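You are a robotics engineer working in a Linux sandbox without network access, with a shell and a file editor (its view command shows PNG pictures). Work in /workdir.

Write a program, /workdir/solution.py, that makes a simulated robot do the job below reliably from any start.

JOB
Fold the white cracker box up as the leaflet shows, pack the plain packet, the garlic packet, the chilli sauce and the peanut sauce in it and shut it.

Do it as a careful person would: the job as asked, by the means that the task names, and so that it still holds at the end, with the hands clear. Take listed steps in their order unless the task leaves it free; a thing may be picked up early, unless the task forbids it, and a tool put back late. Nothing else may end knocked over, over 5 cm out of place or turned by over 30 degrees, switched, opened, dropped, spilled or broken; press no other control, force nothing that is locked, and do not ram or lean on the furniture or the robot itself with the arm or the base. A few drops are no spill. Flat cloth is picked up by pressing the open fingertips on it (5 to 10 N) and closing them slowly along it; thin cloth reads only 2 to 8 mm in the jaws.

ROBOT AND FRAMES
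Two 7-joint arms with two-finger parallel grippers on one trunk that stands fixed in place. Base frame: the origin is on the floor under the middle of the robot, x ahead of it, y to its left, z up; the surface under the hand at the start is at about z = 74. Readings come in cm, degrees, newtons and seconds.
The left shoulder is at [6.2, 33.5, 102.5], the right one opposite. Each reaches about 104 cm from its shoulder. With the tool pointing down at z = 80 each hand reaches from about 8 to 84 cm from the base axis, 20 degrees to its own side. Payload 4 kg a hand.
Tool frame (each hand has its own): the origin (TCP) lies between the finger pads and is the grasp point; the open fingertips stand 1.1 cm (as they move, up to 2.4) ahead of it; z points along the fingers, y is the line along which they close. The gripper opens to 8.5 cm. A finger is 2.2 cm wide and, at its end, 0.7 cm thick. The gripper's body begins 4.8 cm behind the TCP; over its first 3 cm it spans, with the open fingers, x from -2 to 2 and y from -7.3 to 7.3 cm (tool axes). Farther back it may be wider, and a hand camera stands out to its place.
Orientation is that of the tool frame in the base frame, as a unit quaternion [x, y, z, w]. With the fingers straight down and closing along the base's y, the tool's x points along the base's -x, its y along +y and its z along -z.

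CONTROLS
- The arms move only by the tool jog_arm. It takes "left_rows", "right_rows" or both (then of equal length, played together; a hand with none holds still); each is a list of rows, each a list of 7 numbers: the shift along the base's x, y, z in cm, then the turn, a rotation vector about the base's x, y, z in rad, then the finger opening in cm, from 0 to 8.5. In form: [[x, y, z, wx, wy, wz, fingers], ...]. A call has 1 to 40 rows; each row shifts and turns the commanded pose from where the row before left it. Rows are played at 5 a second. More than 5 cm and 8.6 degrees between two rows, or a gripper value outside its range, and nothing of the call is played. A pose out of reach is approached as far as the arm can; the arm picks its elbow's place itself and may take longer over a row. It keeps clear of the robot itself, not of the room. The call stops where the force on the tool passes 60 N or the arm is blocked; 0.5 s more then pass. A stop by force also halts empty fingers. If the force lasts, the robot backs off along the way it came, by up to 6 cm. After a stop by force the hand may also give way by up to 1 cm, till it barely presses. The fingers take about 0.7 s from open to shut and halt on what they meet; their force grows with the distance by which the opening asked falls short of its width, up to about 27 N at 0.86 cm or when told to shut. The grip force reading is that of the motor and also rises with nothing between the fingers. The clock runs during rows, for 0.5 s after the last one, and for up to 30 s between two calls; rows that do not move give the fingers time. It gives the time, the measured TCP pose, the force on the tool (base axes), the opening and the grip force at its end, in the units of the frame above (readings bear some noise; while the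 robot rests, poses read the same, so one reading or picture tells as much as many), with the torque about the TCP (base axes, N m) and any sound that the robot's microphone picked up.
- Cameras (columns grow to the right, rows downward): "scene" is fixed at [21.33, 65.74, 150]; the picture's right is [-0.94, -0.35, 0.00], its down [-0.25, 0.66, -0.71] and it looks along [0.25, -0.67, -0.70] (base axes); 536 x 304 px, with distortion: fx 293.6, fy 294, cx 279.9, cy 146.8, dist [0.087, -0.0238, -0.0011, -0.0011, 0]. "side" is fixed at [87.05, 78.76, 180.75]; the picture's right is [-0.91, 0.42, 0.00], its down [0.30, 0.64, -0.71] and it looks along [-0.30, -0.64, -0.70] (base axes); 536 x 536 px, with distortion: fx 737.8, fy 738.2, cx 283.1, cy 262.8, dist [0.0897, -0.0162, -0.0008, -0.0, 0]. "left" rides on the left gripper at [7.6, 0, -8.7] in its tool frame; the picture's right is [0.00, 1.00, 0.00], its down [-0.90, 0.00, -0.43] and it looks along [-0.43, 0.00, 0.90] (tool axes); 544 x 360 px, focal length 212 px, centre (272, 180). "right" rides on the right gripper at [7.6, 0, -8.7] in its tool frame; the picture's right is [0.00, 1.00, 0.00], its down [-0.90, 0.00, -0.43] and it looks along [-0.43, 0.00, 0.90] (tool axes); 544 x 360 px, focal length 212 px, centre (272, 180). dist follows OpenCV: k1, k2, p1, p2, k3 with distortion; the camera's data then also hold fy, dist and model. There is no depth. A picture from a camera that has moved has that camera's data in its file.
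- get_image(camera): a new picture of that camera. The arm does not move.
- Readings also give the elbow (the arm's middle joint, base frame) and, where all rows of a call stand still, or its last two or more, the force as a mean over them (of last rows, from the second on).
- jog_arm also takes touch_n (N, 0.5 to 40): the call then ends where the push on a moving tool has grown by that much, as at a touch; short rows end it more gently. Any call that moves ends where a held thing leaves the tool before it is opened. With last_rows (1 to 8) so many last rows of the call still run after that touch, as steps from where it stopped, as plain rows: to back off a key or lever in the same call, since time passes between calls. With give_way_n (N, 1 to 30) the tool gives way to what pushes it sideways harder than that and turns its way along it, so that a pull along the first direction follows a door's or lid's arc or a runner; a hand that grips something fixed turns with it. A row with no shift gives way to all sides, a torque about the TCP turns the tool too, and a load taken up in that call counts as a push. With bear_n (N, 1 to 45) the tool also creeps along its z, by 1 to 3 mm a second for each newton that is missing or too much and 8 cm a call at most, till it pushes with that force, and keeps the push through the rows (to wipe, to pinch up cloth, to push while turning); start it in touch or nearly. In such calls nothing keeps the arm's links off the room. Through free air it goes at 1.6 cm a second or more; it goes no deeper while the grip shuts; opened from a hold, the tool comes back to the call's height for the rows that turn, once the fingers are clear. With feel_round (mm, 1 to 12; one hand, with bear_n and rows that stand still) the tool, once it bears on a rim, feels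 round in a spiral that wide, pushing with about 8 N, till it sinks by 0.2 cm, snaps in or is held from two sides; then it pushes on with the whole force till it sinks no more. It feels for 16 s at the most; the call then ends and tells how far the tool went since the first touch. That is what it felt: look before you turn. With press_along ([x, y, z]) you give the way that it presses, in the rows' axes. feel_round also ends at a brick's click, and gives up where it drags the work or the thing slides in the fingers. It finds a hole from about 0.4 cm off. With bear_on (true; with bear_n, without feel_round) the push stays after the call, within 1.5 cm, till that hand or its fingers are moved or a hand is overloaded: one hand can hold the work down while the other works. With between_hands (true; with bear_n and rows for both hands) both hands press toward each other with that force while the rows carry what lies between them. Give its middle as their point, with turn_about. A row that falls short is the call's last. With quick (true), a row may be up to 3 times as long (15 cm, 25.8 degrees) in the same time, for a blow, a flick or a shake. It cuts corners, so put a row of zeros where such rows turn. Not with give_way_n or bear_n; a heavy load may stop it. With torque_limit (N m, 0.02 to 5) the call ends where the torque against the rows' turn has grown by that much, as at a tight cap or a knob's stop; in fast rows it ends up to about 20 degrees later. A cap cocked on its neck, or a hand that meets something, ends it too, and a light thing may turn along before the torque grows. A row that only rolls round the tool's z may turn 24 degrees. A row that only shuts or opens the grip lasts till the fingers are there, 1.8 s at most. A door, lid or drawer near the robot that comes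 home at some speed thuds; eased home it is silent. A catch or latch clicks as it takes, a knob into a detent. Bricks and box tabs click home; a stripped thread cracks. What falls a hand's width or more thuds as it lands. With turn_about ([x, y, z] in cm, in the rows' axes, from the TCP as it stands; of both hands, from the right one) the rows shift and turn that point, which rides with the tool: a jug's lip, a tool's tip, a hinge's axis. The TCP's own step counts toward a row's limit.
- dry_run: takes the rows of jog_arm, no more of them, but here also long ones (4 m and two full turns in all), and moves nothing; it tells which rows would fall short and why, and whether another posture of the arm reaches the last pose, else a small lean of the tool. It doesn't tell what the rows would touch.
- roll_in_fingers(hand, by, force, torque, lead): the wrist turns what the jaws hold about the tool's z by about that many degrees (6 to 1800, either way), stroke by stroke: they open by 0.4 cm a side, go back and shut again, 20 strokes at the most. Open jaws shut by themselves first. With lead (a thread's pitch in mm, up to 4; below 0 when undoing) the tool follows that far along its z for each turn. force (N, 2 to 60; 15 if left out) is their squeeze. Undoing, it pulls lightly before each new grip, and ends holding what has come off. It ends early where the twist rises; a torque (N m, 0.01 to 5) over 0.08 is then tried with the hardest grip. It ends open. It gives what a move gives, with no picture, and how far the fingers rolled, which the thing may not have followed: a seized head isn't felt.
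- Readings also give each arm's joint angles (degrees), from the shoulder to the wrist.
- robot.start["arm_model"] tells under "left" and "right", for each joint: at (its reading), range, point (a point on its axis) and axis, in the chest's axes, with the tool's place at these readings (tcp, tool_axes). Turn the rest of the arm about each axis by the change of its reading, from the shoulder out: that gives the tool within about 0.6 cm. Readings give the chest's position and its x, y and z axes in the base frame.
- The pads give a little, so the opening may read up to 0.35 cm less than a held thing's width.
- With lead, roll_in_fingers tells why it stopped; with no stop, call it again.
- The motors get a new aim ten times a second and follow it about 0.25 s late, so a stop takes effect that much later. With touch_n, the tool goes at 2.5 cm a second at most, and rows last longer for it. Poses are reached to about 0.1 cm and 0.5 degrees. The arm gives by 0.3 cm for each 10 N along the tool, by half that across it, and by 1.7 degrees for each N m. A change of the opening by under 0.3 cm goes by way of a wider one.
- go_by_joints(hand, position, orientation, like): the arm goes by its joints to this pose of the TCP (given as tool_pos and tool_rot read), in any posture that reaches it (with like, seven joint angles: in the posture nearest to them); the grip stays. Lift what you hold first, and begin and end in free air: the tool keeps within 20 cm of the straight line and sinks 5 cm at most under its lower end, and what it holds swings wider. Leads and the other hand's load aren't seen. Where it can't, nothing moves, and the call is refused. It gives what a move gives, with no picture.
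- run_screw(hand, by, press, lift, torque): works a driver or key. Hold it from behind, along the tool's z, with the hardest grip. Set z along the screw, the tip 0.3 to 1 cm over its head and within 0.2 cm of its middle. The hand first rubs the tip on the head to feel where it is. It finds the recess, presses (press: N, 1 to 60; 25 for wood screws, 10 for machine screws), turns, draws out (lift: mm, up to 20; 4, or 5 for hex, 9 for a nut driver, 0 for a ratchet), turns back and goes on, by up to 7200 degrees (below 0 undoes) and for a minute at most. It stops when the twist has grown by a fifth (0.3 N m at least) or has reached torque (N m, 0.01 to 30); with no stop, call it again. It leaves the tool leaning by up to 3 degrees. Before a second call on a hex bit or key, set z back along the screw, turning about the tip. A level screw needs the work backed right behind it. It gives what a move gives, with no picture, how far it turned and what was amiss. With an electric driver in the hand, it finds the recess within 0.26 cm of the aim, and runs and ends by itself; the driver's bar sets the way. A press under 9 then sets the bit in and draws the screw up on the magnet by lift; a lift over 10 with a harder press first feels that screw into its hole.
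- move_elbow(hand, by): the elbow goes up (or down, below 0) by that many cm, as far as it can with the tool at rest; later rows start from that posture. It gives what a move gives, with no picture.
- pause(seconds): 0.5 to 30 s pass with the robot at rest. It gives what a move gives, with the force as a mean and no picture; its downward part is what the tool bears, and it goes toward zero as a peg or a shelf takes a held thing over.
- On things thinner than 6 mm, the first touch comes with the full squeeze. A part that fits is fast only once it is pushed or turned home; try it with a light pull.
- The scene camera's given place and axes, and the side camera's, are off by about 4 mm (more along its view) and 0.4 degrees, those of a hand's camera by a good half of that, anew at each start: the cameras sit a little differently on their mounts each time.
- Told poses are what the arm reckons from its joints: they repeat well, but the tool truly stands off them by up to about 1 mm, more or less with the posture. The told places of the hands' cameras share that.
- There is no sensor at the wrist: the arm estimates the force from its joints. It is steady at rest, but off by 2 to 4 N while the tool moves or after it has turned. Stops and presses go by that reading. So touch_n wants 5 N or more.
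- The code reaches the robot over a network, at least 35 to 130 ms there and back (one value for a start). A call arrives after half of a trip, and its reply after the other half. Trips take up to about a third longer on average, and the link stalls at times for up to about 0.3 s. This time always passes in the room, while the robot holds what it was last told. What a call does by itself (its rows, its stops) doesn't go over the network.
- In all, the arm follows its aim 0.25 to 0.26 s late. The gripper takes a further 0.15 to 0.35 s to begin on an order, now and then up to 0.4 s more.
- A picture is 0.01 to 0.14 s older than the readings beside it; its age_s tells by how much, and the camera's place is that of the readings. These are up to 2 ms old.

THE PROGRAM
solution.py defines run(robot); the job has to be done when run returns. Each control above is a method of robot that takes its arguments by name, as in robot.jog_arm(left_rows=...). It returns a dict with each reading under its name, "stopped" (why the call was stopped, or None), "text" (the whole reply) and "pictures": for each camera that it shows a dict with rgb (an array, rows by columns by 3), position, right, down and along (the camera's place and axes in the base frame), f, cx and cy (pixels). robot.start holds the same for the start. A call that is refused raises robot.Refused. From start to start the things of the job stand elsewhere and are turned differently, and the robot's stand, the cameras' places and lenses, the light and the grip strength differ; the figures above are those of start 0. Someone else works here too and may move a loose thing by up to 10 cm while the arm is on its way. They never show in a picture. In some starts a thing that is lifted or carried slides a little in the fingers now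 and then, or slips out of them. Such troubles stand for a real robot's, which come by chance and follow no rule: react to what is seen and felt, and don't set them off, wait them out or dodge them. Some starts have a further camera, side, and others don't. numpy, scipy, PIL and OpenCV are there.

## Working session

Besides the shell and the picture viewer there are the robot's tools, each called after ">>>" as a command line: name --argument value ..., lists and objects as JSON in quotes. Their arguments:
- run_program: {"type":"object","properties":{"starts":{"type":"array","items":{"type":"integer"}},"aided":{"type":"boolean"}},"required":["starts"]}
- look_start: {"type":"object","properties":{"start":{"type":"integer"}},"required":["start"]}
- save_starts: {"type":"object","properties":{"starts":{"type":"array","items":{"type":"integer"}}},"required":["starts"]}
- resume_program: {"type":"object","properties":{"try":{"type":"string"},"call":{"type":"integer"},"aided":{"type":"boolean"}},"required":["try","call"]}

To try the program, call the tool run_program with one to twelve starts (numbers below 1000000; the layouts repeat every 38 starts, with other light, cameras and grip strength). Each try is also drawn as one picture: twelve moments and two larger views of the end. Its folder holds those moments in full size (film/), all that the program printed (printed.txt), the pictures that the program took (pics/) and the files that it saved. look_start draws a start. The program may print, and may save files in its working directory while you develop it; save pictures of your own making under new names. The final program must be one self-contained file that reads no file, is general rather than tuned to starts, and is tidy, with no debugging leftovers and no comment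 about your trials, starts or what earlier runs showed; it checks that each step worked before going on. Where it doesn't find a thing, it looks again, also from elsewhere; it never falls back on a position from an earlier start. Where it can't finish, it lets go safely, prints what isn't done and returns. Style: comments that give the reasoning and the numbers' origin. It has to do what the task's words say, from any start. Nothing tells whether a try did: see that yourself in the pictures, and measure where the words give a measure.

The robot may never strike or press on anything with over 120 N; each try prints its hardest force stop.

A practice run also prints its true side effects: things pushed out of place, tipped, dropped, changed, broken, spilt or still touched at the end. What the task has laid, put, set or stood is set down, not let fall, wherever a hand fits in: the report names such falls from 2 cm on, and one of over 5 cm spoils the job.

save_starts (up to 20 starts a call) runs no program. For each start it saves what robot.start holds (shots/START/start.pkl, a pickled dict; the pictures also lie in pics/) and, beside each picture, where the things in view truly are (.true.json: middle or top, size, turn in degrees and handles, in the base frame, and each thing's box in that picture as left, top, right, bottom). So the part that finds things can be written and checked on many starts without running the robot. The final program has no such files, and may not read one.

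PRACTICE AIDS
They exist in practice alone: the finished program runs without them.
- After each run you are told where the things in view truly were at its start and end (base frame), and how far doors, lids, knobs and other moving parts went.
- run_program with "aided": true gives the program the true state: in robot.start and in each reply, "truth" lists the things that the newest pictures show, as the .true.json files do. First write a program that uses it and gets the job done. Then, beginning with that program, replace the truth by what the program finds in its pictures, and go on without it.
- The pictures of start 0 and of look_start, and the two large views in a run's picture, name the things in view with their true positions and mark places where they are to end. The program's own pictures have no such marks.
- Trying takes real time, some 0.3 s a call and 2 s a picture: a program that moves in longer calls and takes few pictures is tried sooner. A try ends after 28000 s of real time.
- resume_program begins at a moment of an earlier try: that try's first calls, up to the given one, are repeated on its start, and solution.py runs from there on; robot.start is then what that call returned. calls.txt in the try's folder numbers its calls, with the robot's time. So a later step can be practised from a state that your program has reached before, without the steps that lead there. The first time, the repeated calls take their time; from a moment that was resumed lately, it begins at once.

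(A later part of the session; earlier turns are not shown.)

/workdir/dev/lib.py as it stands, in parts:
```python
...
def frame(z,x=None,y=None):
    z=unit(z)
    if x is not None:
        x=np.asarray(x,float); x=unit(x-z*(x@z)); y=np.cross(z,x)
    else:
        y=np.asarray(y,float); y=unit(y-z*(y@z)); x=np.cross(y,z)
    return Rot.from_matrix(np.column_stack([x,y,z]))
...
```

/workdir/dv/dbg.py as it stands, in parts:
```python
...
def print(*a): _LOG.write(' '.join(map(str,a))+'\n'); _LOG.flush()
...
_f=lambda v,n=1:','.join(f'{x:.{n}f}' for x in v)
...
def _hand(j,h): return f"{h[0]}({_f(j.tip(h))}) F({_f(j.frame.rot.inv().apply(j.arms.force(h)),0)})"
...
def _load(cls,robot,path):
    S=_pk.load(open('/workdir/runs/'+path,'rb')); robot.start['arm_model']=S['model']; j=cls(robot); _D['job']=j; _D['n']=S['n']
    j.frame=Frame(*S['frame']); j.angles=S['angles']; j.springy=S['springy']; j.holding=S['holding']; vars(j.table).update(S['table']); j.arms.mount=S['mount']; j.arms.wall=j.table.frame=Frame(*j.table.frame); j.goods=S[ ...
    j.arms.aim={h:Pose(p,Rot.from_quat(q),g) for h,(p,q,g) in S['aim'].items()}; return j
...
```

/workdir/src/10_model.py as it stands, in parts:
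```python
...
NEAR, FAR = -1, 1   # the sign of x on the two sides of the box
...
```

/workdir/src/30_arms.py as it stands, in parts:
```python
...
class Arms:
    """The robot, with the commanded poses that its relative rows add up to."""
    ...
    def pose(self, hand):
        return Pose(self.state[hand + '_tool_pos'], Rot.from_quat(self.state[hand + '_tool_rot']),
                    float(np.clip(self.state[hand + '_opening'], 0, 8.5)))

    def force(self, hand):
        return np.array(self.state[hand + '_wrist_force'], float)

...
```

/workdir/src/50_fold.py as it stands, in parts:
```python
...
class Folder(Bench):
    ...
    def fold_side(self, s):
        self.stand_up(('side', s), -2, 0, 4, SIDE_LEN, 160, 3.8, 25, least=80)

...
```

```bash
cd /workdir && cat src/50_fold.py dv/fold.py dv/dbg.py dv/zz.py
```

```text
BENT_BACK = -42.0


class Folder(Bench):
    """The leaflet's steps. A crease comes to rest at about 0.6 of the angle at which it was
    held for five seconds, so whatever is to stand up is first folded far over."""

    def lift_edge(self, hand, crease, outward, length, rot, force, to=42, step=3.0):
        """Raise a flat panel: a fingertip pushes on its edge, so that it stands up like a strut."""
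        arms, start = self.arms, crease + outward * (length + FINGER_HALF + 0.7)
        arms.jog(hand, self.at(start + UP * 9, rot), self.at(start + UP * 0.6, rot))
        arms.jog(hand, self.at(start - UP * 0.05, rot), step=0.4)
        self.press(hand, force, -outward, still=5)
        foot = self.tip(hand) - outward * length
        # The card slides a little before the holding finger takes the load.
        slid = np.clip((foot - crease) @ outward - FINGER_HALF, -1.2, 0) * outward
        self.frame = Frame(*self.frame.world(slid)[:2], self.frame.yaw)
        foot -= slid
        arc = [foot + length * (outward * c + UP * s)
               for c, s in map(cs, np.arange(step, to + 0.1, step))]
        self.press(hand, force, -outward, *(self.at(point, rot) for point in arc))
        self.leave(hand, outward * 4.2 + UP)

    def fold_over(self, crease, outward, length, rot, to, radius, force):
        """Go under a raised panel, push it over and keep it there, by a force if one is given."""
        arms = self.arms

        def against_edge(angle):
            c, s = cs(angle)
            return (crease + outward * (length * c + CARD / 2 * s + FINGER_HALF)
                    + UP * np.interp(angle, (40, 88), (0.6, radius)))

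        def on_back(angle):
            c, s = cs(angle)
            return (crease + outward * (radius * c + CARD / 2 * s + FINGER_HALF)
                    + UP * (radius * s + CARD / 2 * (1 - c)))
        first = against_edge(0) + outward * 0.4
        path = [first + UP * min(8, self.tip('left')[2] - first[2]), first,
                *map(against_edge, np.arange(25, 91, 9)), *map(on_back, np.linspace(100, to, 8))]
        arms.jog('left', *(self.at(point, rot) for point in path))
        if force:
            c, s = cs(to)
            self.press('left', force, UP * c - outward * s, still=28)
        else:
            arms.wait(6)
        self.leave('left', UP * 2.5 + outward * 0.6)
        arms.jog('left', self.at(self.tip('left') + UP * 2 + outward * 1.5, rot),
                 self.at(crease + outward * 2 + UP * 7, rot))

    def stand_up(self, name, hold_y, lift_at, fold_at, length, to, radius, force, least):
        """Fold a side, a wing or the flap. The right hand holds, the left one folds."""
        outward = PANELS[name][2]
        rot = upright(-np.abs(outward))
        lift_at, fold_at = (PANELS[name][1] + EY * y for y in (lift_at, fold_at))
        lookout = vec(lift_at[0] / 4, max(hold_y + 8, lift_at[1] - 3), 20)
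        then = [self.at(lift_at + outward * 7, rot), self.at(fold_at - outward * 3, rot)]
        for attempt in range(4):
            self.release()
            self.station('left', lookout, rot, then=then)
            self.hold('right', 0, hold_y, outward)
            self.look('left')
            try:
                if self.angles.get(name, 0) < 25:
                    self.lift_edge('left', lift_at, outward, length, rot, 21 + 2 * attempt
                                   + 2 * (name == 'flap'))
                self.fold_over(fold_at, outward, length, rot, to, radius, force)
                # Ears that hang on the panel have met the floor and stay bent back.
                self.angles.update({ear: BENT_BACK for ear in PANELS if PANELS[ear][0] == name})
                self.angles[name] = 0.59 * to
            except Trouble:
                self.leave('left', outward * 2 + UP * 6)
            self.station('left', lookout, rot)
            self.look('left', name)
            if self.angles[name] >= least:
                return
        raise Trouble(f'the {name} does not stand up')

    def fold_side(self, s):
        self.stand_up(('side', s), -2, 0, 4, SIDE_LEN, 160, 3.8, 25, least=80)

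    def sides(self):
        """The near side goes first: it is the handle to bring the far one within reach."""
        self.fold_side(NEAR)
        spots = [(16.5, 0, 3), (16.5, 4, 3), (0, -20.5, 2.5), (21, -10, 1.5)]
        spots += [(s * 16.3, y, 2.2) for s in (NEAR, FAR) for y in (-10, 10)]
        reaches = [('left', 17, 0), ('left', 16.5, 10), ('left', -16.5, 10), ('left', 0, 19),
                   ('right', 16.5, -10), ('right', -16.5, -10), ('right', 0, -27)]
        self.drag('left', vec(-SIDE_X, 3, 2), -EY, self.best_place(spots, reaches, 51))
        self.fold_side(FAR)

    def fold_ear(self, hand, s, end, rot, to):
        """Sweep an ear round its upright crease, 3.6 from it and low, where the side is stiff."""
        crease, outward = vec(s * SIDE_X, end * EAR_Y, 1.3), EX * s

        def on_back(angle):
            c, s = cs(angle)
            along, inner = EY * end * c - outward * s, -EY * end * s - outward * c
            return crease + 3.6 * along - inner * (CARD / 2 + np.abs(inner) @ (FINGER_HALF, 0.9, 0))
        # Folding the side over has bent the ear outwards, so the finger starts far out.
        first, last = crease + outward * 6.6 + EY * end * 2.2, on_back(to)
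        path = [first + UP * 7.5, first, *map(on_back, np.linspace(-30, to, 12))]
        self.arms.jog(hand, *(self.at(point, rot) for point in path))
        self.arms.wait(4.5)
        self.arms.jog(hand, self.at(last - outward * 1.5 + UP, rot),
                      self.at(last - outward * 2 + UP * 7.5, rot))

    def ears(self, hand, end, rot, to):
        names = [('back ear' if end > 0 else 'front ear', s) for s in (NEAR, FAR)]
        lookout = vec(0, 9 * end, 20)
        then = [self.at((s * 16, 10 * end, 1), rot) for s in (NEAR, FAR)]
        self.release()
        self.park(HANDS[hand == 'left'])
        self.station(hand, lookout, rot, then=then)
        self.hold(HANDS[hand == 'left'], 0, -3 * end, -EY * (end < 0))
        self.look(hand)
        for _ in range(3):
            for name in names:
                self.fold_ear(hand, name[1], end, rot, to)
                self.angles[name] = 0.58 * to
            self.station(hand, lookout, rot)
            view = self.look(hand)
            # An ear that is in has card behind it; one that is not shows against the wood.
            names = [name for name in names if crease_angle(
                view, self.frame, self.angles, name, (BENT_BACK, -20, 0, 0.58 * to)) <= 0]
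            if not names:
                return
        raise Trouble('the ears do not stay in')

    def raise_front(self):
        """Lift the long front panel by its edge, then wedge a finger under it."""
        rot, crease = upright(EY), EY * FRONT_Y

        def under(y, z, lean):
            return self.at((0, y, z), turn(EX, lean) * rot, offset=EX * FINGER_HALF)
        self.station('right', (0, -14, 18), rot, then=[under(-19, 1, 0), under(-15, 1, 20)])
        self.lift_edge('right', crease, -EY, 10.0, rot, 13, to=30, step=1.5)
        self.arms.jog('right', under(-19, 3, 0), under(-18.7, 0.25, 0))
        self.arms.jog('right', under(-16.8, 0.4, 3), under(-15.4, 1.2, 18), step=0.7, swing=4)
        path = []
        for angle in (15, 22, 30, 38, 46, 54, 62, 70, 80, 90, 98):
            (c, s), radius = cs(angle), np.interp(angle, (40, 60), (7.2, 7.8))
            path.append(under(FRONT_Y - radius * c, CARD / 2 + radius * s,
                              np.interp(angle, (40, 90), (20, 0))))
        self.arms.jog('right', *path, under(-12, 8.5, 0), under(-16, 10, 0))

    def roll_front(self):
        """Push the front wall upright, tip the inner wall over the ears and pinch it home."""
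        arms, rot = self.arms, upright(EX)

        def finger(y, z, lean=0.0, opening=0.0, back=0.0):
            """The pose that puts the inner finger's pad, or its back, at a point."""
            return self.at((0, y, z), turn(EX, lean) * rot, opening, -EY * (opening / 2 + back))

        def pinching(angle):
            (c, s), radius = cs(angle), np.interp(angle, (40, 90), (3.3, 2.9))
            inner = vec(-7.3 + radius * c + CARD / 2 * s, 4.9 - radius * s + CARD / 2 * c)
            span = inner - (-8.0, min(2.3, inner[1]))
            return finger(*inner, np.degrees(np.arctan2(span[1], span[0])), np.linalg.norm(span))
        self.station('right', (0, -15, 19), rot, then=[finger(-17, 5), pinching(8), finger(-5, 1)])
        self.look('right')
        arc = [(FRONT_Y - 7.8 * c, CARD / 2 + 7.8 * s)
               for c, s in map(cs, (45, 55, 65, 75, 85, 95, 102))]
        arms.jog('right', *(finger(y, z, back=FINGER_BACK) for y, z in (
            (-19, 11), (-17, 5.6), *arc, (-5.5, 7.6), (-4.5, 7.0), (-3.8, 6.3), (-3.5, 5.7))))
        # The inner finger stays on the inner wall while the other opens to behind the front wall.
        arms.jog('right', *(finger(-4, 5.8, 0, opening) for opening in (1, 2, 3, 4)),
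                 finger(-4, 5.7, 8, 5.3), finger(-4, 5.6, 16, 5.6), finger(-4, 5.4, 24, 5.4),
                 finger(-4, 5.1, 32, 5.1), still=1)
        for angles in ((8, 16, 24), (32, 40, 48), (56, 64, 72)):
            arms.jog('right', *map(pinching, angles))
        # Only a pinch close to the floor brings the tabs over their slots.
        arms.jog('right', finger(-5, 1.8, 0, 3.3), finger(-5, 0.6, 0, 3.3), still=1)
        arms.jog('right', finger(-6.2, 0.55, 0, 2.1), still=2)
        arms.jog('right', finger(-7.7, 0.5), still=5)
        arms.jog('right', arms.aim['right'].moved(opening=3), still=3)
        arms.jog('right', arms.aim['right'].moved(UP * 7.5))

    def seat_front(self):
        rot = upright(EX)
        self.arms.jog('right', self.at((0, -7.7, 7), rot), self.at((0, -7.7, 5.8), rot), still=2)
        self.press('right', 30, DOWN, still=10)
        self.leave('right', UP * 4)

    def front(self):
        self.arms.heard = ''
        self.raise_front()
        self.angles.update(front=43, top=20)
        self.springy |= {'front', 'top'}
        self.roll_front()
        self.seat_front()
        if 'click' not in self.arms.heard:
            raise Trouble('the tabs did not click into their slots')
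        locked = ['front', 'top', 'inner'] + [(name, s) for s in (NEAR, FAR)
                                              for name in ('side', 'front ear')]
        self.angles.update(dict.fromkeys(locked, 90.0))
        self.springy -= set(locked)
        self.release()

    def wings_and_flap(self):
        """First the box slides into the room that its front has left, away from the rack."""
        spots = [(s * 15.5, y, 3) for s in (NEAR, FAR) for y in (19, 24.5)]
        spots += [(x, 39, 3) for x in (-7, 0, 7)] + [(0, -11, 2)]
        reaches = [('left', 16, 19), ('left', -16, 21), ('left', -9, 34), ('right', 6, 4)]
        self.drag('right', vec(0, -7.8, 2), EX, self.best_place(spots, reaches, 44))
        for s in (FAR, NEAR):
            self.stand_up(('wing', s), 15, 19, 24.5, 4.1, 165, 3.2, 12, least=85)
        # The flap must rest a little short of square: its spring is what keeps the lid shut.
        self.stand_up('flap', 14.5, 0, 0, FLAP_LEN, 146, 3.2, None, least=72)

    def raise_lid(self):
        """Bring the back wall up, with the lid, by the near wing; the front wall is held down."""
        arms = self.arms

        def grip(angle, opening):
            return self.at((-8.9, *lid_point(angle, 0, 7.5, 2.9)),
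                           turn(EX, 0.8 * angle - 35) * upright(-EY), opening, DOWN)
        self.release()
        self.station('left', (-4, 24, 18), turn(EX, -35) * upright(-EY),
                     then=[grip(0, 0), grip(75, 0)])
        rot = leaning('right', 28)
        self.station('right', (2, -12, 18), rot)
        self.look('right')
        self.pin('right', 30, DOWN, self.at((3, -7.9, WALL_TOP + 0.4), rot, offset=EX * FINGER_HALF))
        self.look('left')
        arms.jog('left', grip(0, 2.5).moved(UP * 6), grip(0, 2.5))
        arms.jog('left', grip(0, 0), still=3)
        arms.jog('left', *(grip(angle, 0) for angle in (5, 10, 15, 20, 25, 30)))
        arms.jog('left', *(grip(angle, 0) for angle in (37, 45, 52, 60, 68, 75)))
        arms.wait(5)
        arms.jog('left', *(grip(angle, 0) for angle in (68, 60, 52, 45)))
        arms.jog('left', grip(45, 2.5), still=2)
        arms.jog('left', arms.aim['left'].moved(UP * 8))
        self.angles.update(back=40, lid=0)
        self.springy |= {'back', 'lid'}
        self.release()
        self.park('right')
        self.station('left', (-2, 14, 28), upright(-EY))
        self.look('left', 'back')

    def shut(self):
        arms, rot = self.arms, leaning('left', 25)

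        def pushing(angle):
            return self.at((0, *lid_point(angle, 0, 12.5, -CARD / 2)), rot,
                           offset=-EX * FINGER_HALF)

        def closing(angle):
            return self.at((0, *lid_point(90, angle, 10, -CARD / 2)), rot,
                           offset=EX * np.interp(angle, (60, 70), (-FINGER_HALF, FINGER_HALF)))
        self.station('left', (-2, 30, 24), rot, then=[pushing(30), closing(90)])
        guide = leaning('right', 8)
        self.station('right', (0, -8, 20), guide)
        self.look('right')
        # The finger that holds the front wall down stands a little proud of its inner face, so
        # that the flap slides down it into the box.
        self.pin('right', 25, DOWN, self.at((0, -7.15, WALL_TOP + 0.65), guide, offset=-EX * FINGER_HALF))
        arms.jog('left', self.at((0, 30, 17), rot), self.at((0, 29, 7), rot),
                 *map(pushing, (30, 36, 42, 50, 58, 66, 74, 82, 90)))
        for angles in ((8, 16, 24, 32, 40, 48, 56), (60, 64, 68, 72, 76, 80)):
            arms.jog('left', *map(closing, angles))
        self.holding = None
        self.leave('right', UP * 2.5 - EY * 0.5)
        self.leave('right', UP * 3 - EY * 6)
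        arms.jog('left', *map(closing, (83, 86, 88, 90, 92)))
        self.press('left', 20, DOWN, still=5)
        arms.wait(5)
        self.leave('left', UP * 3)
        self.angles.update(back=88, lid=92)
        self.park('left')
        self.station('right', (0, -6, 22), guide)
        self.look('right', 'lid')
def run(robot):
    j=Folder(robot)
    for tag,step in (('survey',j.survey),('sides',j.sides),('bears',lambda:j.ears('left',1,upright(-EX),155)),('fears',lambda:j.ears('right',-1,upright(EX),145)),('front',j.front),('wings',j.wings_and_flap),('lid',j.raise_lid),('shut',j.shut)):
        step(); _save(j,tag)
    for i in range(2): j.arms.wait(20); print('wait',_D['new'].get('lid',{}).get('now'))
import re as _re, pickle as _pk, builtins as _bi, time as _time
np.set_printoptions(precision=2, suppress=True, linewidth=200)
_LOG=open('log.txt','w')
def print(*a): _LOG.write(' '.join(map(str,a))+'\n'); _LOG.flush()
SHORT={'left side':'LS','right side':'RS','left front ear':'LFE','right front ear':'RFE','left back ear':'LBE','right back ear':'RBE','front wall':'FW','wall top':'WT','inner wall':'IW','back wall':'BW','lid':'LID','left lid wing':'LW','right lid wing':'RW','lid flap':'FL'}
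MINE={('side',-1):'LS',('side',1):'RS',('front ear',-1):'LFE',('front ear',1):'RFE',('back ear',-1):'LBE',('back ear',1):'RBE','front':'FW','top':'WT','inner':'IW','back':'BW','lid':'LID',('wing',-1):'LW',('wing',1):'RW','flap':'FL'}
_D=dict(T={},new={},seen={},n=0,job=None,depth=0)
_call=Arms.call
def _take(r):
    if r.get('truth'):
        tr=r['truth']; tr=tr['things'] if isinstance(tr,dict) else tr
        _D['new']={t['name'].replace('white cracker box ',''):t for t in tr}; _D['T'].update(_D['new'])
def _dcall(self,name,**a):
    try: r=_call(self,name,**a)
    except Trouble as e: print('  REFUSED',name,str(e)[:250]); raise
    _D['n']+=1
    for l in r.get('text','').split('\n'):
        if l and not _re.match(r'(left|right)_|chest|time|(left|right) joints allow|taken|stops so far',l): print('  TEXT',_D['n'],l[:110],*[_f(self.force(h),0) for h in HANDS if 'stop' in l])
    _take(r)
    if name=='get_image':
        c=a['camera']; p=r['pictures'][c]; j=_D['job']
        _pk.dump(dict(cam=c,pic=p,truth=_D['new'],T=_D['T'],opening=self.state.get(c+'_opening'),mount=self.mount.get(c),joints={h:self.state[h+'_joint angles'] for h in HANDS},frame=j and j.frame and j.frame.pose,angles=j and j.angles,springy=j and j.springy),open('v%03d_%s.pkl'%(_D['n'],c),'wb'))
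    return r
Arms.call=_dcall
def _truepose(T=None):
    T=T or _D['new']; b=T.get('white cracker box')
    if not b: return None
    p={k:np.array(v['pivot'][:2]) for k,v in T.items() if 'pivot' in v}; yaw=b['yaw']
    for a,c,o in(('left side','right side',0),('front wall','back wall',90)):
        if a in p and c in p: d=p[c]-p[a]; yaw=np.clip(np.degrees(np.arctan2(d[1],d[0]))-o,b['yaw']-.5,b['yaw']+.5); break
    return vec(*b['centre'][:2],yaw)
def _changes():
    t=_D['new']; out=[]
    for k,v in SHORT.items():
        if k in t and abs(t[k]['now']-_D['seen'].get(k,0))>2.5: _D['seen'][k]=t[k]['now']; out.append(f"{v}={t[k]['now']:.0f}")
    return ' '.join(out)
_f=lambda v,n=1:','.join(f'{x:.{n}f}' for x in v)
def _err(j):
    p=_truepose()
    return '' if p is None or j.frame is None else 'e(%s)'%_f(j.frame.pose-p)
def _trace(cls,name,show):
    old=getattr(cls,name)
    def new(self,*a,**k):
        _D['job']=self
        try: r=old(self,*a,**k)
        except Trouble as e: print(f"{_D['n']} {name} TROUBLE {str(e)[:70]}"); raise
        s=show(self,r,*a,**k)
        if s is not None: print(f"{_D['n']} {name}",s,_changes())
        return r
    setattr(cls,name,new)
_fit=fit_box
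def fit_box(*a,**k): r=_fit(*a,**k); _D['fit']=r[2:]; return r
def _hand(j,h): return f"{h[0]}({_f(j.tip(h))}) F({_f(j.frame.rot.inv().apply(j.arms.force(h)),0)})"
_trace(Bench,'look',lambda j,r,h,*c: f"{h[0]} {_err(j)} {_D['fit'][0]}/{_D['fit'][1]} "+' '.join(f"{MINE[n]}~{j.angles[n]:.0f}" for n in c))
_trace(Bench,'survey',lambda j,r: f"t={j.arms.state['time']:.0f} {_f(j.frame.pose)} {_err(j)} table {_f(j.table.frame.pose)} goods {len(j.goods)}")
_trace(Bench,'best_place',lambda j,r,*a: f"{_f(j.frame.pose,0)} -> {_f(r.pose,0)}")
_trace(Bench,'pin',lambda j,r,h,*a: _hand(j,h))
for _n in 'lift_edge fold_over fold_ear raise_front roll_front seat_front'.split(): _trace(Folder,_n,lambda j,r,*a,**k:_err(j))
for _n in 'sides ears front wings_and_flap raise_lid shut'.split(): _trace(Folder,_n,lambda j,r,*a,**k:f"DONE t={j.arms.state['time']:.0f}")
def _save(j,tag):
    _pk.dump(dict(frame=j.frame.pose,angles=j.angles,springy=j.springy,holding=j.holding,goods=j.goods,wall=0,table=dict(vars(j.table),frame=j.table.frame.pose),mount=j.arms.mount,aim={h:(p.position,p.rot.as_quat(),p.opening) for h,p in j.arms.aim.items()},model=j.arms.robot.start['arm_model'],n=_D['n']),open(f's_{tag}.pkl','wb')); print(f"== {tag} call {_D['n']}")
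def _load(cls,robot,path):
    S=_pk.load(open('/workdir/runs/'+path,'rb')); robot.start['arm_model']=S['model']; j=cls(robot); _D['job']=j; _D['n']=S['n']
    j.frame=Frame(*S['frame']); j.angles=S['angles']; j.springy=S['springy']; j.holding=S['holding']; vars(j.table).update(S['table']); j.arms.mount=S['mount']; j.arms.wall=j.table.frame=Frame(*j.table.frame); j.goods=S['goods']
    j.arms.aim={h:Pose(p,Rot.from_quat(q),g) for h,(p,q,g) in S['aim'].items()}; return j
def _arms(robot): _take(robot.start)
_run=run
def run(robot):
    import traceback
    try: _arms(robot); _run(robot)
    except Trouble as e: print('GAVE UP',str(e)[:100])
    except Exception: print('CRASH',traceback.format_exc()[-900:])
```

```bash
cd /workdir && cat src/30_arms.py
```

```text
# ---------------------------------------------------------------------------------------
# Moving.
# ---------------------------------------------------------------------------------------

FINGER_HALF = 1.1       # half the width of a finger, along the tool's x
FINGER_BACK = 0.75      # thickness of a fingertip, along the tool's y
WRIST_LENGTH = 31.0     # from the wrist's centre to the TCP
ARM_REACH = 73.0        # from the shoulder to the wrist's centre, with the arm stretched
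LINK_RADIUS = 7.0


def tips_ahead(opening):
    """How far the fingertips stand ahead of the TCP: they swing on links 5.7 long."""
    return 2.4 + 5.715 * (np.sqrt(1 - (opening / 11.43 - 0.103) ** 2) - 0.9947)


class Pose:
    def __init__(self, position, rot, opening=0.0):
        self.position, self.rot, self.opening = np.asarray(position, float), rot, opening

    def moved(self, by=(0, 0, 0), opening=None):
        return Pose(self.position + by, self.rot, self.opening if opening is None else opening)


class Chain:
    """Kinematics of one arm; joint angles in radians."""

    def __init__(self, start, hand):
        model, chest = start['arm_model'][hand], np.array(start['chest position'])
        axes = np.array(start['chest axes'])
        self.zero, self.limit = np.radians(model['at']), np.radians(model['range'])
        self.points = np.array(model['point']) @ axes + chest
        self.axes = np.array([unit(a) for a in model['axis']]) @ axes
        self.tcp = np.array(model['tcp']) @ axes + chest
        self.tool = Rot.from_matrix((np.array(model['tool_axes']) @ axes).T).as_matrix()
        self.shoulder = self.points[1]

    def forward(self, q):
        rot, shift, points, axes = np.eye(3), np.zeros(3), [], []
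        steps = Rot.from_rotvec(self.axes * (q - self.zero)[:, None]).as_matrix()
        for point, axis, step in zip(self.points, self.axes, steps):
            points.append(rot @ point + shift)
            axes.append(rot @ axis)
            rot, shift = rot @ step, shift + rot @ (point - step @ point)
        return rot @ self.tcp + shift, rot @ self.tool, np.array(points), np.array(axes)

    def solve(self, pose, swivel):
        """Joint angles for a pose, elbow up, with the upper arm turned by `swivel`; or None."""
        goal = pose.rot.as_matrix()
        wrist = pose.position - WRIST_LENGTH * goal[:, 2] - self.shoulder
        heading = np.arctan2(wrist[1], wrist[0]) * self.axes[0, 2]
        q = vec(heading, 0.5, 0, 1.4, 0, 1.2, 0)
        _, rot, _, axes = self.forward(q)
        q[6] = np.arctan2(np.cross(rot[:, 0], goal[:, 0]) @ axes[6], rot[:, 0] @ goal[:, 0])
        q = self.approach(q, pose, swivel)
        return None if q is None else wrap(q, 2 * np.pi)

    def approach(self, q, pose, swivel=None):
        """Go to a pose by the least joint motion, as the robot does with rows; or None."""
        goal, count = pose.rot.as_matrix(), 6 if swivel is None else 7
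        for _ in range(40):
            tcp, rot, points, axes = self.forward(q)
            miss = np.r_[(pose.position - tcp) / 30, Rot.from_matrix(goal @ rot.T).as_rotvec(),
                         (swivel or 0.0) - q[2]][:count]
            if np.abs(miss).max() < 2e-3:
                return q
            jacobian = np.vstack([np.cross(axes, tcp - points).T / 30, axes.T, np.eye(7)[2]])[:count]
            step = jacobian.T @ np.linalg.solve(jacobian @ jacobian.T + 1e-4 * np.eye(count), miss)
            q = q + step * min(1, 0.3 / np.abs(step).max())
        return None

    def body(self, q):
        """Points along the upper arm, the forearm and the wrist."""
        tcp, rot, points, _ = self.forward(q)
        knots = [points[1], points[3], points[5], tcp - 14 * rot[:, 2]]
        return np.concatenate([np.linspace(a, b, 8)[1:] for a, b in zip(knots, knots[1:])])

    def stretch(self, pose):
        return np.linalg.norm(pose.position - pose.rot.apply(UP) * WRIST_LENGTH - self.shoulder)


class Arms:
    """The robot, with the commanded poses that its relative rows add up to."""

    def __init__(self, robot):
        self.robot, self.state = robot, dict(robot.start)
        self.chain = {hand: Chain(robot.start, hand) for hand in HANDS}
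        self.aim = {hand: self.pose(hand) for hand in HANDS}
        self.mount = {hand: np.zeros(6) for hand in HANDS}
        self.wall = None    # a frame whose x runs along the wall at the table's right end
        self.heard = ''

    def pose(self, hand):
        return Pose(self.state[hand + '_tool_pos'], Rot.from_quat(self.state[hand + '_tool_rot']),
                    float(np.clip(self.state[hand + '_opening'], 0, 8.5)))

    def force(self, hand):
        return np.array(self.state[hand + '_wrist_force'], float)

    def joints(self, hand):
        return np.radians(self.state[hand + '_joint angles'])

    def call(self, name, **arguments):
        try:
            reply = getattr(self.robot, name)(**arguments)
        except self.robot.Refused as refusal:
            raise Trouble(f'{name} was refused: {refusal}') from None
        self.state.update(reply)
        self.heard += ''.join(line for line in reply['text'].splitlines()
                              if line.startswith('heard'))
        return reply

    def view(self, camera):
        return self.as_view(camera, self.call('get_image', camera=camera)['pictures'][camera])

    def as_view(self, camera, picture):
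        if camera in HANDS:
            return View(camera, picture, self.pose(camera).opening, self.mount[camera])
        return View(camera, picture)

    def wait(self, seconds):
        self.call('pause', seconds=seconds)

    def sync(self, hand):
        self.aim[hand] = self.pose(hand).moved(opening=self.aim[hand].opening)

    def jog(self, hand, *path, step=3.5, swing=8.0, still=0, **options):
        """Follow a path of poses; a stop that was not asked for raises Trouble."""
        rows, last = [], self.aim[hand]
        for pose in path:
            shift, spin = pose.position - last.position, (pose.rot * last.rot.inv()).as_rotvec()
            count = int(max(np.linalg.norm(shift) / step, np.degrees(np.linalg.norm(spin)) / swing)
                        - 1e-6) + 1
            for opening in np.linspace(last.opening, pose.opening, count + 1)[1:]:
                rows.append([*map(float, np.r_[shift, spin] / count), float(opening)])
            last = pose
        rows += [[0.0] * 6 + [float(last.opening)]] * (still + (not rows))
        for first in range(0, len(rows), 40):
            stopped = self.call('jog_arm', **{hand + '_rows': rows[first:first + 40]},
                                **options)['stopped']
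            if stopped:
                break
        self.aim[hand] = last
        if stopped or options:
            self.sync(hand)
        if stopped and 'touch_n' not in options:
            raise Trouble(f'a move of the {hand} hand ended early: {stopped}')
        return stopped

    def press(self, hand, force, direction, *path, still=0, **options):
        self.jog(hand, *path, still=still, bear_n=force,
                 press_along=[float(d) for d in direction], **options)

    def leave(self, hand, by, opening=None):
        """Move out of a contact. The commanded pose lies up to 2 deeper than the measured one."""
        self.sync(hand)
        self.jog(hand, self.aim[hand].moved(by, opening))
        self.sync(hand)

    def posture(self, hand, goal, then=()):
        """(cost, joint angles) for a pose, best clear of limits, wall and the other arm.

        The poses `then`, to which rows will lead on from there, count as well.
        """
        chain, other = self.chain[hand], HANDS[hand == 'left']
        other_body = self.chain[other].body(self.joints(other))[5:]

        def cost(q):
            room = np.degrees(np.minimum(q - chain.limit[:, 0], chain.limit[:, 1] - q))
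            body = chain.body(q)
            apart = np.linalg.norm(body[:, None] - other_body, axis=2).min(1)
            total = ((np.clip(20 - room, 0, None) ** 2).sum() / 100 + 100 * (room.min() < 1)
                     + (np.clip(2 * LINK_RADIUS + 8 - apart, 0, None) ** 2).sum() / 100)
            if self.wall:
                gap = self.wall.local(body)[:, 1].min()
                total += max(0, LINK_RADIUS + 9 - gap) ** 2 / 10
            return total
        best, least = None, np.inf
        for swivel in np.radians(np.arange(-60, 61, 12)):
            q = chain.solve(goal, swivel)
            if q is None or cost(q) >= 100:
                continue
            total = abs(swivel) + 0.5 * abs(swivel - self.joints(hand)[2]) + cost(q)
            for later in (chain.approach(q, pose) for pose in then):
                total += 20 if later is None else cost(later)
            if total < least:
                best, least = q, total
        return least, best

    def travel(self, hand, goal, then=()):
        """Go through free air to a pose, by the joints if the posture has to change."""
        _, q = self.posture(hand, goal, then)
        if q is None:
            raise Trouble(f'the {hand} hand cannot reach its place')
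        change = np.abs(q - self.joints(hand))
        if change[2] > 0.22 or change.max() > 0.9:
            stopped = self.call('go_by_joints', hand=hand, position=goal.position.tolist(),
                                orientation=goal.rot.as_quat().tolist(),
                                like=np.degrees(q).tolist())['stopped']
            self.sync(hand)
            if stopped:
                raise Trouble(f'a move of the {hand} hand ended early: {stopped}')
        self.jog(hand, goal)
        if np.linalg.norm(self.pose(hand).position - goal.position) > 1.5:
            self.sync(hand)
            raise Trouble(f'the {hand} hand fell short of its place')
```

```bash
cd /workdir; ls runs/043_start0; tail -12 runs/043_start0/calls.txt | cut -c1-400
```

```text
calls.txt
film
film.png
log.txt
pics
printed.txt
s_survey.pkl
solution.py
v005_left.pkl
v008_left.pkl
v011_left.pkl
v014_right.pkl
v017_right.pkl
v018_scene.pkl
v020_right.pkl
v024_right.pkl
20 41.5 s get_image
21 45.5 s go_by_joints
22 47.0 s jog_arm
23 49.1 s jog_arm
24 49.2 s get_image
25 52.2 s jog_arm
26 53.9 s jog_arm
27 55.3 s jog_arm
28 56.7 s jog_arm
29 58.0 s jog_arm
30 59.2 s jog_arm
31 60.4 s jog_arm
```

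```bash
cd /workdir && head -c 1500 runs/043_start0/printed.txt; echo; cat build; cat > dv/e1.py <<'EOF'
def run(robot):
    j=_load(Folder,robot,'043_start0/s_survey.pkl')
    old=Arms.jog
    def jog(self,hand,*p,**k):
        r=old(self,hand,*p,**k)
        if j.holding: print('  jog',hand,_hand(j,hand),'aim-pose',_f(j.frame.rot.inv().apply(self.aim[hand].position-self.pose(hand).position),2),'Fr',_f(j.frame.rot.inv().apply(self.force('right')),1))
        return r
    Arms.jog=jog
    j.fold_side(NEAR)
EOF
./build e1.py
```

```text
#!/bin/bash
cd /workdir; if [ $# = 0 ]; then cat src/*.py > solution.py; else cat src/*.py dv/dbg.py "${@/#/dv/}" dv/zz.py > solution.py; fi; python3 -m py_compile solution.py
```

>>> resume_program --try "043_start0" --call 20 --aided true

```text
start 0: the program ran to its end; ended at 85 s after 29 calls; force stops 1, the hardest at 60 N; side effects: order box is still touched; picture: runs/044_start0/film.png
truly, at the start (base frame, cm): white cracker box middle [42.6, 1.0, 74.1], turned 7.0 degrees; plain packet middle [37.1, -39.3, 75.7], turned -35.0 degrees; white cracker box inside top [42.6, 1.2, 74.3], turned 7.0 degrees; garlic packet middle [51.4, -29.9, 75.7], turned 180.0 degrees; chilli sauce middle [38.8, -28.4, 75.7], turned 44.0 degrees; peanut sauce middle [59.7, -17.4, 75.7], turned 169.0 degrees; white cracker box left side middle [30.6, -0.6, 74.1], turned to -0.0 degrees (shut 90.0, open 0.0); white cracker box back wall middle [41.2, 11.5, 74.1], turned to -0.0 degrees (shut 90.0, open 0.0); white cracker box left back ear middle [29.3, 9.9, 74.1], turned to 0.0 degrees (shut 90.0, open 0.0); white cracker box front wall middle [44.0, -9.5, 74.1], turned to -0.0 degrees (shut 90.0, open 0.0);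 white cracker box left front ear middle [32.0, -11.2, 74.1], turned to -0.0 degrees (shut 90.0, open 0.0); white cracker box wall top middle [44.3, -12.2, 74.1], turned to -0.0 degrees (shut 90.0, open 0.0); white cracker box right side middle [54.6, 2.5, 74.1], turned to 0.0 degrees (shut 90.0, open 0.0); white cracker box lid middle [39.9, 21.4, 74.1], turned to -0.0 degrees (shut 90.0, open 0.0); white cracker box right back ear middle [53.2, 13.0, 74.1], turned to 0.0 degrees (shut 90.0, open 0.0); white cracker box left lid wing middle [28.9, 20.3, 74.1], turned to 0.0 degrees (shut 90.0, open 0.0)
truly, at the end (base frame, cm): white cracker box middle [43.0, 1.0, 74.1], turned 7.0 degrees; plain packet middle [37.1, -39.3, 75.7], turned -35.0 degrees; white cracker box inside top [42.9, 1.2, 74.3], turned 7.0 degrees; garlic packet middle [51.4, -29.9, 75.7], turned 180.0 degrees; chilli sauce middle [38.8, -28.4, 75.7], turned 44.0 degrees; peanut sauce middle [59.7, -17.4, 75.7], turned 169.0 degrees; white cracker box front wall middle [44.2, -9.5, 74.2], turned to 0.1 degrees (shut 90.0, open 0.0); white cracker box wall top middle [44.5, -12.2, 74.2], turned to -0.0 degrees (shut 90.0, open 0.0); white cracker box right side middle [54.9, 2.4, 74.2], turned to 0.2 degrees (shut 90.0, open 0.0); white cracker box left side middle [31.0, -0.4, 74.2], turned to 1.2 degrees (shut 90.0, open 0.0); white cracker box inner wall middle [44.8, -14.9, 74.2], turned to -0.0 degrees (shut 90.0, open 0.0); white cracker box back wall middle [41.7, 11.5, 74.1], turned to 0.0 degrees (shut 90.0, open 0.0); white cracker box right front ear middle [56.2, -8.2, 74.2], turned to 0.1 degrees (shut 90.0, open 0.0); white cracker box left front ear middle [32.2, -11.1, 74.2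], turned to 0.0 degrees (shut 90.0, open 0.0); white cracker box right back ear middle [53.7, 12.9, 74.2], turned to 0.3 degrees (shut 90.0, open 0.0); white cracker box left back ear middle [29.8, 10.1, 74.2], turned to 0.0 degrees (shut 90.0, open 0.0)
truly, parts that move: white cracker box left side turns from 90 (shut) to 0 (open) degrees: -0 at the start, -0 to 1.2 on the way, 1.2 at the end; white cracker box back wall turns from 90 (shut) to 0 (open) degrees: -0 at the start, -0 to -0 on the way, 0 at the end; white cracker box left back ear turns from 90 (shut) to 0 (open) degrees: 0 at the start, 0 to 0.1 on the way, 0 at the end; white cracker box front wall turns from 90 (shut) to 0 (open) degrees: -0 at the start, -0 to 0.1 on the way, 0.1 at the end; white cracker box left front ear turns from 90 (shut) to 0 (open) degrees: -0 at the start, -0 to -0 on the way, 0 at the end; white cracker box wall top turns from 90 (shut) to 0 (open) degrees: -0 at the start, -0 to -0 on the way, -0 at the end; white cracker box right side turns from 90 (shut) to 0 (open) degrees: 0 at the start, 0 to 0.2 on the way, 0.2 at the end; white cracker box lid turns from 90 (shut) to 0 (open) degrees: -0 at the start, -0 to -0 on the way, -0 at the end
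```

```bash
cd /workdir && cat runs/044_start0/log.txt
```

```text
24 look r e(0.0,-0.0,-0.2) 127/142  
  jog right r(-0.1,-2.0,0.8) F(2,-1,13) aim-pose -0.21,0.01,-0.66 Fr 2.2,-1.3,13.5
  jog right r(-0.1,-2.0,0.8) F(4,-1,26) aim-pose -0.47,0.02,-1.32 Fr 4.1,-1.2,25.7
  jog right r(-0.1,-2.0,0.8) F(3,-3,34) aim-pose -0.62,0.02,-1.72 Fr 3.5,-2.9,34.3
  jog right r(-0.1,-2.0,0.8) F(5,-3,39) aim-pose -0.70,0.03,-1.95 Fr 4.6,-2.7,38.7
  jog right r(-0.1,-2.0,0.8) F(6,-2,40) aim-pose -0.74,0.03,-2.08 Fr 6.1,-2.3,40.5
  jog right r(-0.1,-2.0,0.8) F(6,-3,42) aim-pose -0.77,0.03,-2.15 Fr 6.0,-2.6,42.5
31 pin r(-0.1,-2.0,0.8) F(6,-3,42) 
32 look l e(0.0,-0.2,-0.2) 143/187  
  jog left l(-16.4,-0.1,0.6) F(-0,1,0) aim-pose 0.10,0.10,0.04 Fr 5.8,-2.2,42.3
  jog left l(-16.4,-0.0,-0.0) F(-0,0,-0) aim-pose 0.08,0.00,-0.03 Fr 6.1,-2.0,42.2
  jog left l(-15.5,0.0,-0.0) F(-19,-1,2) aim-pose 0.00,0.00,0.00 Fr 6.4,-2.3,41.6
  TEXT 36 stopped in row 3 (right hand): the force on the tool passed its limit at 60 N (the readings are from after the 0,1,-1 2,1,3
36 lift_edge TROUBLE a move of the left hand ended early: stopped in row 3 (right hand): th
  jog left l(-17.5,0.1,6.1) F(1,1,-3) aim-pose 0.07,-0.02,-0.02 Fr 1.4,-1.0,2.7
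  jog left l(-17.5,0.1,19.7) F(1,0,-1) aim-pose -0.01,-0.01,-0.06 Fr 1.7,-0.1,2.5
  jog left l(-2.3,6.0,20.0) F(-0,1,-0) aim-pose -0.16,-0.02,0.03 Fr 1.6,-0.3,3.8
40 look l e(0.1,-0.1,-0.0) 144/186 LS~3 
  jog right r(-0.4,-1.9,5.8) F(3,3,-1) aim-pose -0.83,0.04,-2.14 Fr 2.7,2.5,-0.9
  jog right r(0.7,-2.0,2.3) F(3,1,1) aim-pose -0.94,-0.02,-2.17 Fr 3.2,0.6,0.8
  jog right r(0.3,-2.0,1.4) F(2,-0,1) aim-pose -0.88,0.01,-2.18 Fr 2.2,-0.1,1.3
  jog right r(0.1,-2.0,0.9) F(4,1,8) aim-pose -1.07,-0.02,-2.57 Fr 4.2,1.4,8.3
  jog right r(0.1,-1.9,0.8) F(5,0,22) aim-pose -1.36,-0.02,-3.32 Fr 4.6,0.1,21.9
  jog right r(0.1,-1.9,0.8) F(5,-1,32) aim-pose -1.54,-0.01,-3.80 Fr 4.6,-1.2,32.3
  jog right r(0.1,-1.9,0.8) F(5,-2,39) aim-pose -1.63,-0.01,-4.06 Fr 4.9,-2.1,38.6
49 pin TROUBLE the box could not be held down
GAVE UP the box could not be held down
```

```bash
cd /workdir; for s in 0 12 21 33; do echo == $s; cut -c1-170 runs/042_start$s/log.txt | grep -v "look" | head -24; done; grep -n "def hold" -A12 runs/042_start0/solution.py
```

```text
== 0
19 survey t=38 42.6,0.9,7.2 e(0.0,-0.1,-0.2) edge 28.9 end -49.0 
== survey call 19
24 pin r(0.1,-2.0,0.8) F(0,-4,40) 
30 lift_edge e(-0.4,-0.3,0.7) LS=18
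34 fold_over e(-0.4,-0.3,0.7) LS=93 LFE=-43 LBE=-43
37 best_place 43,1,7 -> 40,-1,0 
55 pin r(-0.1,-1.9,0.8) F(-5,-5,43) 
61 lift_edge e(0.1,-0.2,-0.7) RS=28
65 fold_over e(0.1,-0.3,-1.0) RS=93 RFE=-43 RBE=-43
68 sides DONE t=132 
== sides call 68
76 pin r(-0.1,-3.1,0.8) F(-0,-6,41) 
80 fold_ear e(-0.1,-0.1,0.0) LS=86 LBE=92
83 fold_ear e(-0.1,-0.1,0.0) RS=85 RBE=88
86 ears DONE t=172 
== bears call 86
95 pin l(0.1,3.1,0.8) F(-6,15,41) 
99 fold_ear e(0.1,0.0,-0.3) LFE=82
102 fold_ear e(0.1,0.1,-0.1) RFE=84
109 fold_ear e(0.1,-0.0,-0.1) 
115 fold_ear e(0.0,0.0,-0.1) 
118 ears TROUBLE the ears do not stay in
CRASH Traceback (most recent call last):
  File "solution.py", line 1237, in run
== 12
20 survey t=72 58.3,-13.2,-27.8 e(-0.2,0.0,-0.1) edge 39.5 end -61.2 
== survey call 20
26 pin r(0.1,-2.0,0.7) F(-2,-7,37) 
32 lift_edge e(-0.9,0.2,0.3) LS=19
36 fold_over e(-0.9,0.2,0.3) LS=92 LFE=-42 LBE=-42
39 best_place 59,-14,-28 -> 50,2,4 
76 pin r(-0.0,-2.0,0.7) F(-11,-13,42) 
82 lift_edge e(-0.3,-0.1,0.0) RS=28
86 fold_over e(-0.4,-0.1,0.1) RS=93 RFE=-43 RBE=-43
89 sides DONE t=218 
== sides call 89
99 pin r(0.0,-2.9,0.7) F(-5,-10,41) 
103 fold_ear e(-0.4,-0.0,-0.1) LS=85 LBE=92
106 fold_ear e(-0.4,-0.0,0.1) RS=86 RBE=86
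112 fold_ear e(-0.6,0.2,-0.8) 
118 fold_ear e(-0.7,0.2,-0.7) 
121 ears TROUBLE the ears do not stay in
CRASH Traceback (most recent call last):
  File "solution.py", line 1237, in run
    try: _arms(robot); _run(robot)
                       ~~~~^^^^^^^
  File "solution.py", line 1232, in run
    step(); _save(j,tag)
    ~~~~^^
== 21
18 survey t=36 45.0,3.4,27.1 e(-0.3,0.1,-0.3) edge 29.3 end -49.4 
== survey call 18
23 pin r(0.1,-2.0,0.8) F(-3,-4,36) 
  TEXT 28 stopped in row 2 (right hand): the force on the tool passed its limit at 60 N (the readings are from after the stop); the commanded pose is now the measured one
28 lift_edge TROUBLE the left hand was stopped: stopped in row 2 (right hand): the force on the tool passed its limit at 60 N (the readings are from after the stop); the 
36 pin r(0.1,-2.0,0.8) F(-1,-3,34) 
  TEXT 40 stopped in row 5 (right hand): the force on the tool passed its limit at 60 N (the readings are from after the stop); the commanded pose is now the measured one
40 lift_edge TROUBLE the left hand was stopped: stopped in row 5 (right hand): the force on the tool passed its limit at 60 N (the readings are from after the stop); the 
48 pin r(0.2,-2.0,0.8) F(-2,-4,36) 
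54 lift_edge e(-1.0,-0.3,1.1) LS=35
58 fold_over e(-1.0,-0.3,1.1) LS=92 LFE=-42 LBE=-42
61 best_place 47,4,25 -> 42,1,8 
79 pin r(0.0,-1.9,0.8) F(-9,-6,39) 
85 lift_edge e(-0.2,-0.0,-0.3) RS=28
89 fold_over e(-0.2,-0.0,-0.3) RS=93 RFE=-43 RBE=-43
92 sides DONE t=160 
== sides call 92
100 pin r(-0.1,-2.9,0.8) F(-4,-5,41) 
  TEXT 102 stopped in row 18 (right hand): the force on the tool passed its limit at 60 N (the readings are from after the stop); the commanded pose is now the measured o
102 fold_ear TROUBLE the left hand was stopped: stopped in row 18 (right hand): the force on the tool passed its limit at 60 N (the readings are from after the stop); the
102 ears TROUBLE the left hand was stopped: stopped in row 18 (right hand): the force on the tool passed its limit at 60 N (the readings are from after the stop); the com
CRASH                                                       ~~~~~~^^^^^^^^^^^^^^^^^^^^^^^^^^^
  File "solution.py", line 1207, in new
    try: r=old(self,*a,**k)
== 33
19 survey t=37 63.5,-1.3,-4.1 e(-0.1,-0.1,-0.2) edge 39.8 end -49.4 
== survey call 19
25 pin r(0.1,-2.0,0.8) F(-6,-5,27) 
  TEXT 30 stopped in row 2 (right hand): the force on the tool passed its limit at 60 N (the readings are from after the stop); the commanded pose is now the measured one
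30 lift_edge TROUBLE the left hand was stopped: stopped in row 2 (right hand): the force on the tool passed its limit at 60 N (the readings are from after the stop); the 
38 pin r(0.1,-1.9,0.8) F(-6,-4,28) 
44 lift_edge e(-0.9,-0.1,0.1) LS=19
48 fold_over e(-0.9,-0.1,0.0) LS=92 LFE=-42 LBE=-42
51 best_place 65,-1,-4 -> 51,1,-0 
69 pin r(0.1,-1.8,0.8) F(-13,-4,37) 
75 lift_edge e(0.0,-0.2,-0.7) RS=37
79 fold_over e(-0.1,-0.2,-0.7) RS=93 RFE=-43 RBE=-43
82 sides DONE t=154 
== sides call 82
90 pin r(0.0,-3.0,0.8) F(-12,-5,37) 
94 fold_ear e(-0.5,-0.1,0.2) LS=85 LBE=97
97 fold_ear e(-0.6,-0.1,0.5) RS=86 RBE=83
103 fold_ear e(-0.2,-0.1,-0.3) RBE=88
109 fold_ear e(-0.1,-0.0,-0.2) 
112 fold_ear e(-0.2,-0.1,-0.2) 
115 ears TROUBLE the ears do not stay in
CRASH Traceback (most recent call last):
  File "solution.py", line 1237, in run
    try: _arms(robot); _run(robot)
815:    def hold(self, hand, x, y, against=(0, 0, 0)):
816-        """Pin the card with one fingertip. Friction is about 0.3, so it takes 43 N, slanted
817-        against the push to come, to bear the 21 N that lift an edge."""
818-        rot, push = leaning(hand, 30), unit(DOWN + 0.2 * np.asarray(against))
819-        self.release()
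820-        if np.linalg.norm(self.tip(hand) - (x, y, 3)) > 5:
821-            self.station(hand, (x - 1, y + 9 * SIDE_OF[hand], 18), rot,
822-                         then=[self.at((x, y, 1), rot)])
823-            self.look(hand)
824-        self.pin(hand, 43, push, self.at((x, y + 2 * SIDE_OF[hand], 5.5), rot),
825-                 self.at(vec(x, y, 0.5) - 0.7 * push, rot))
826-
827-    def pin(self, hand, force, push, *path):
```

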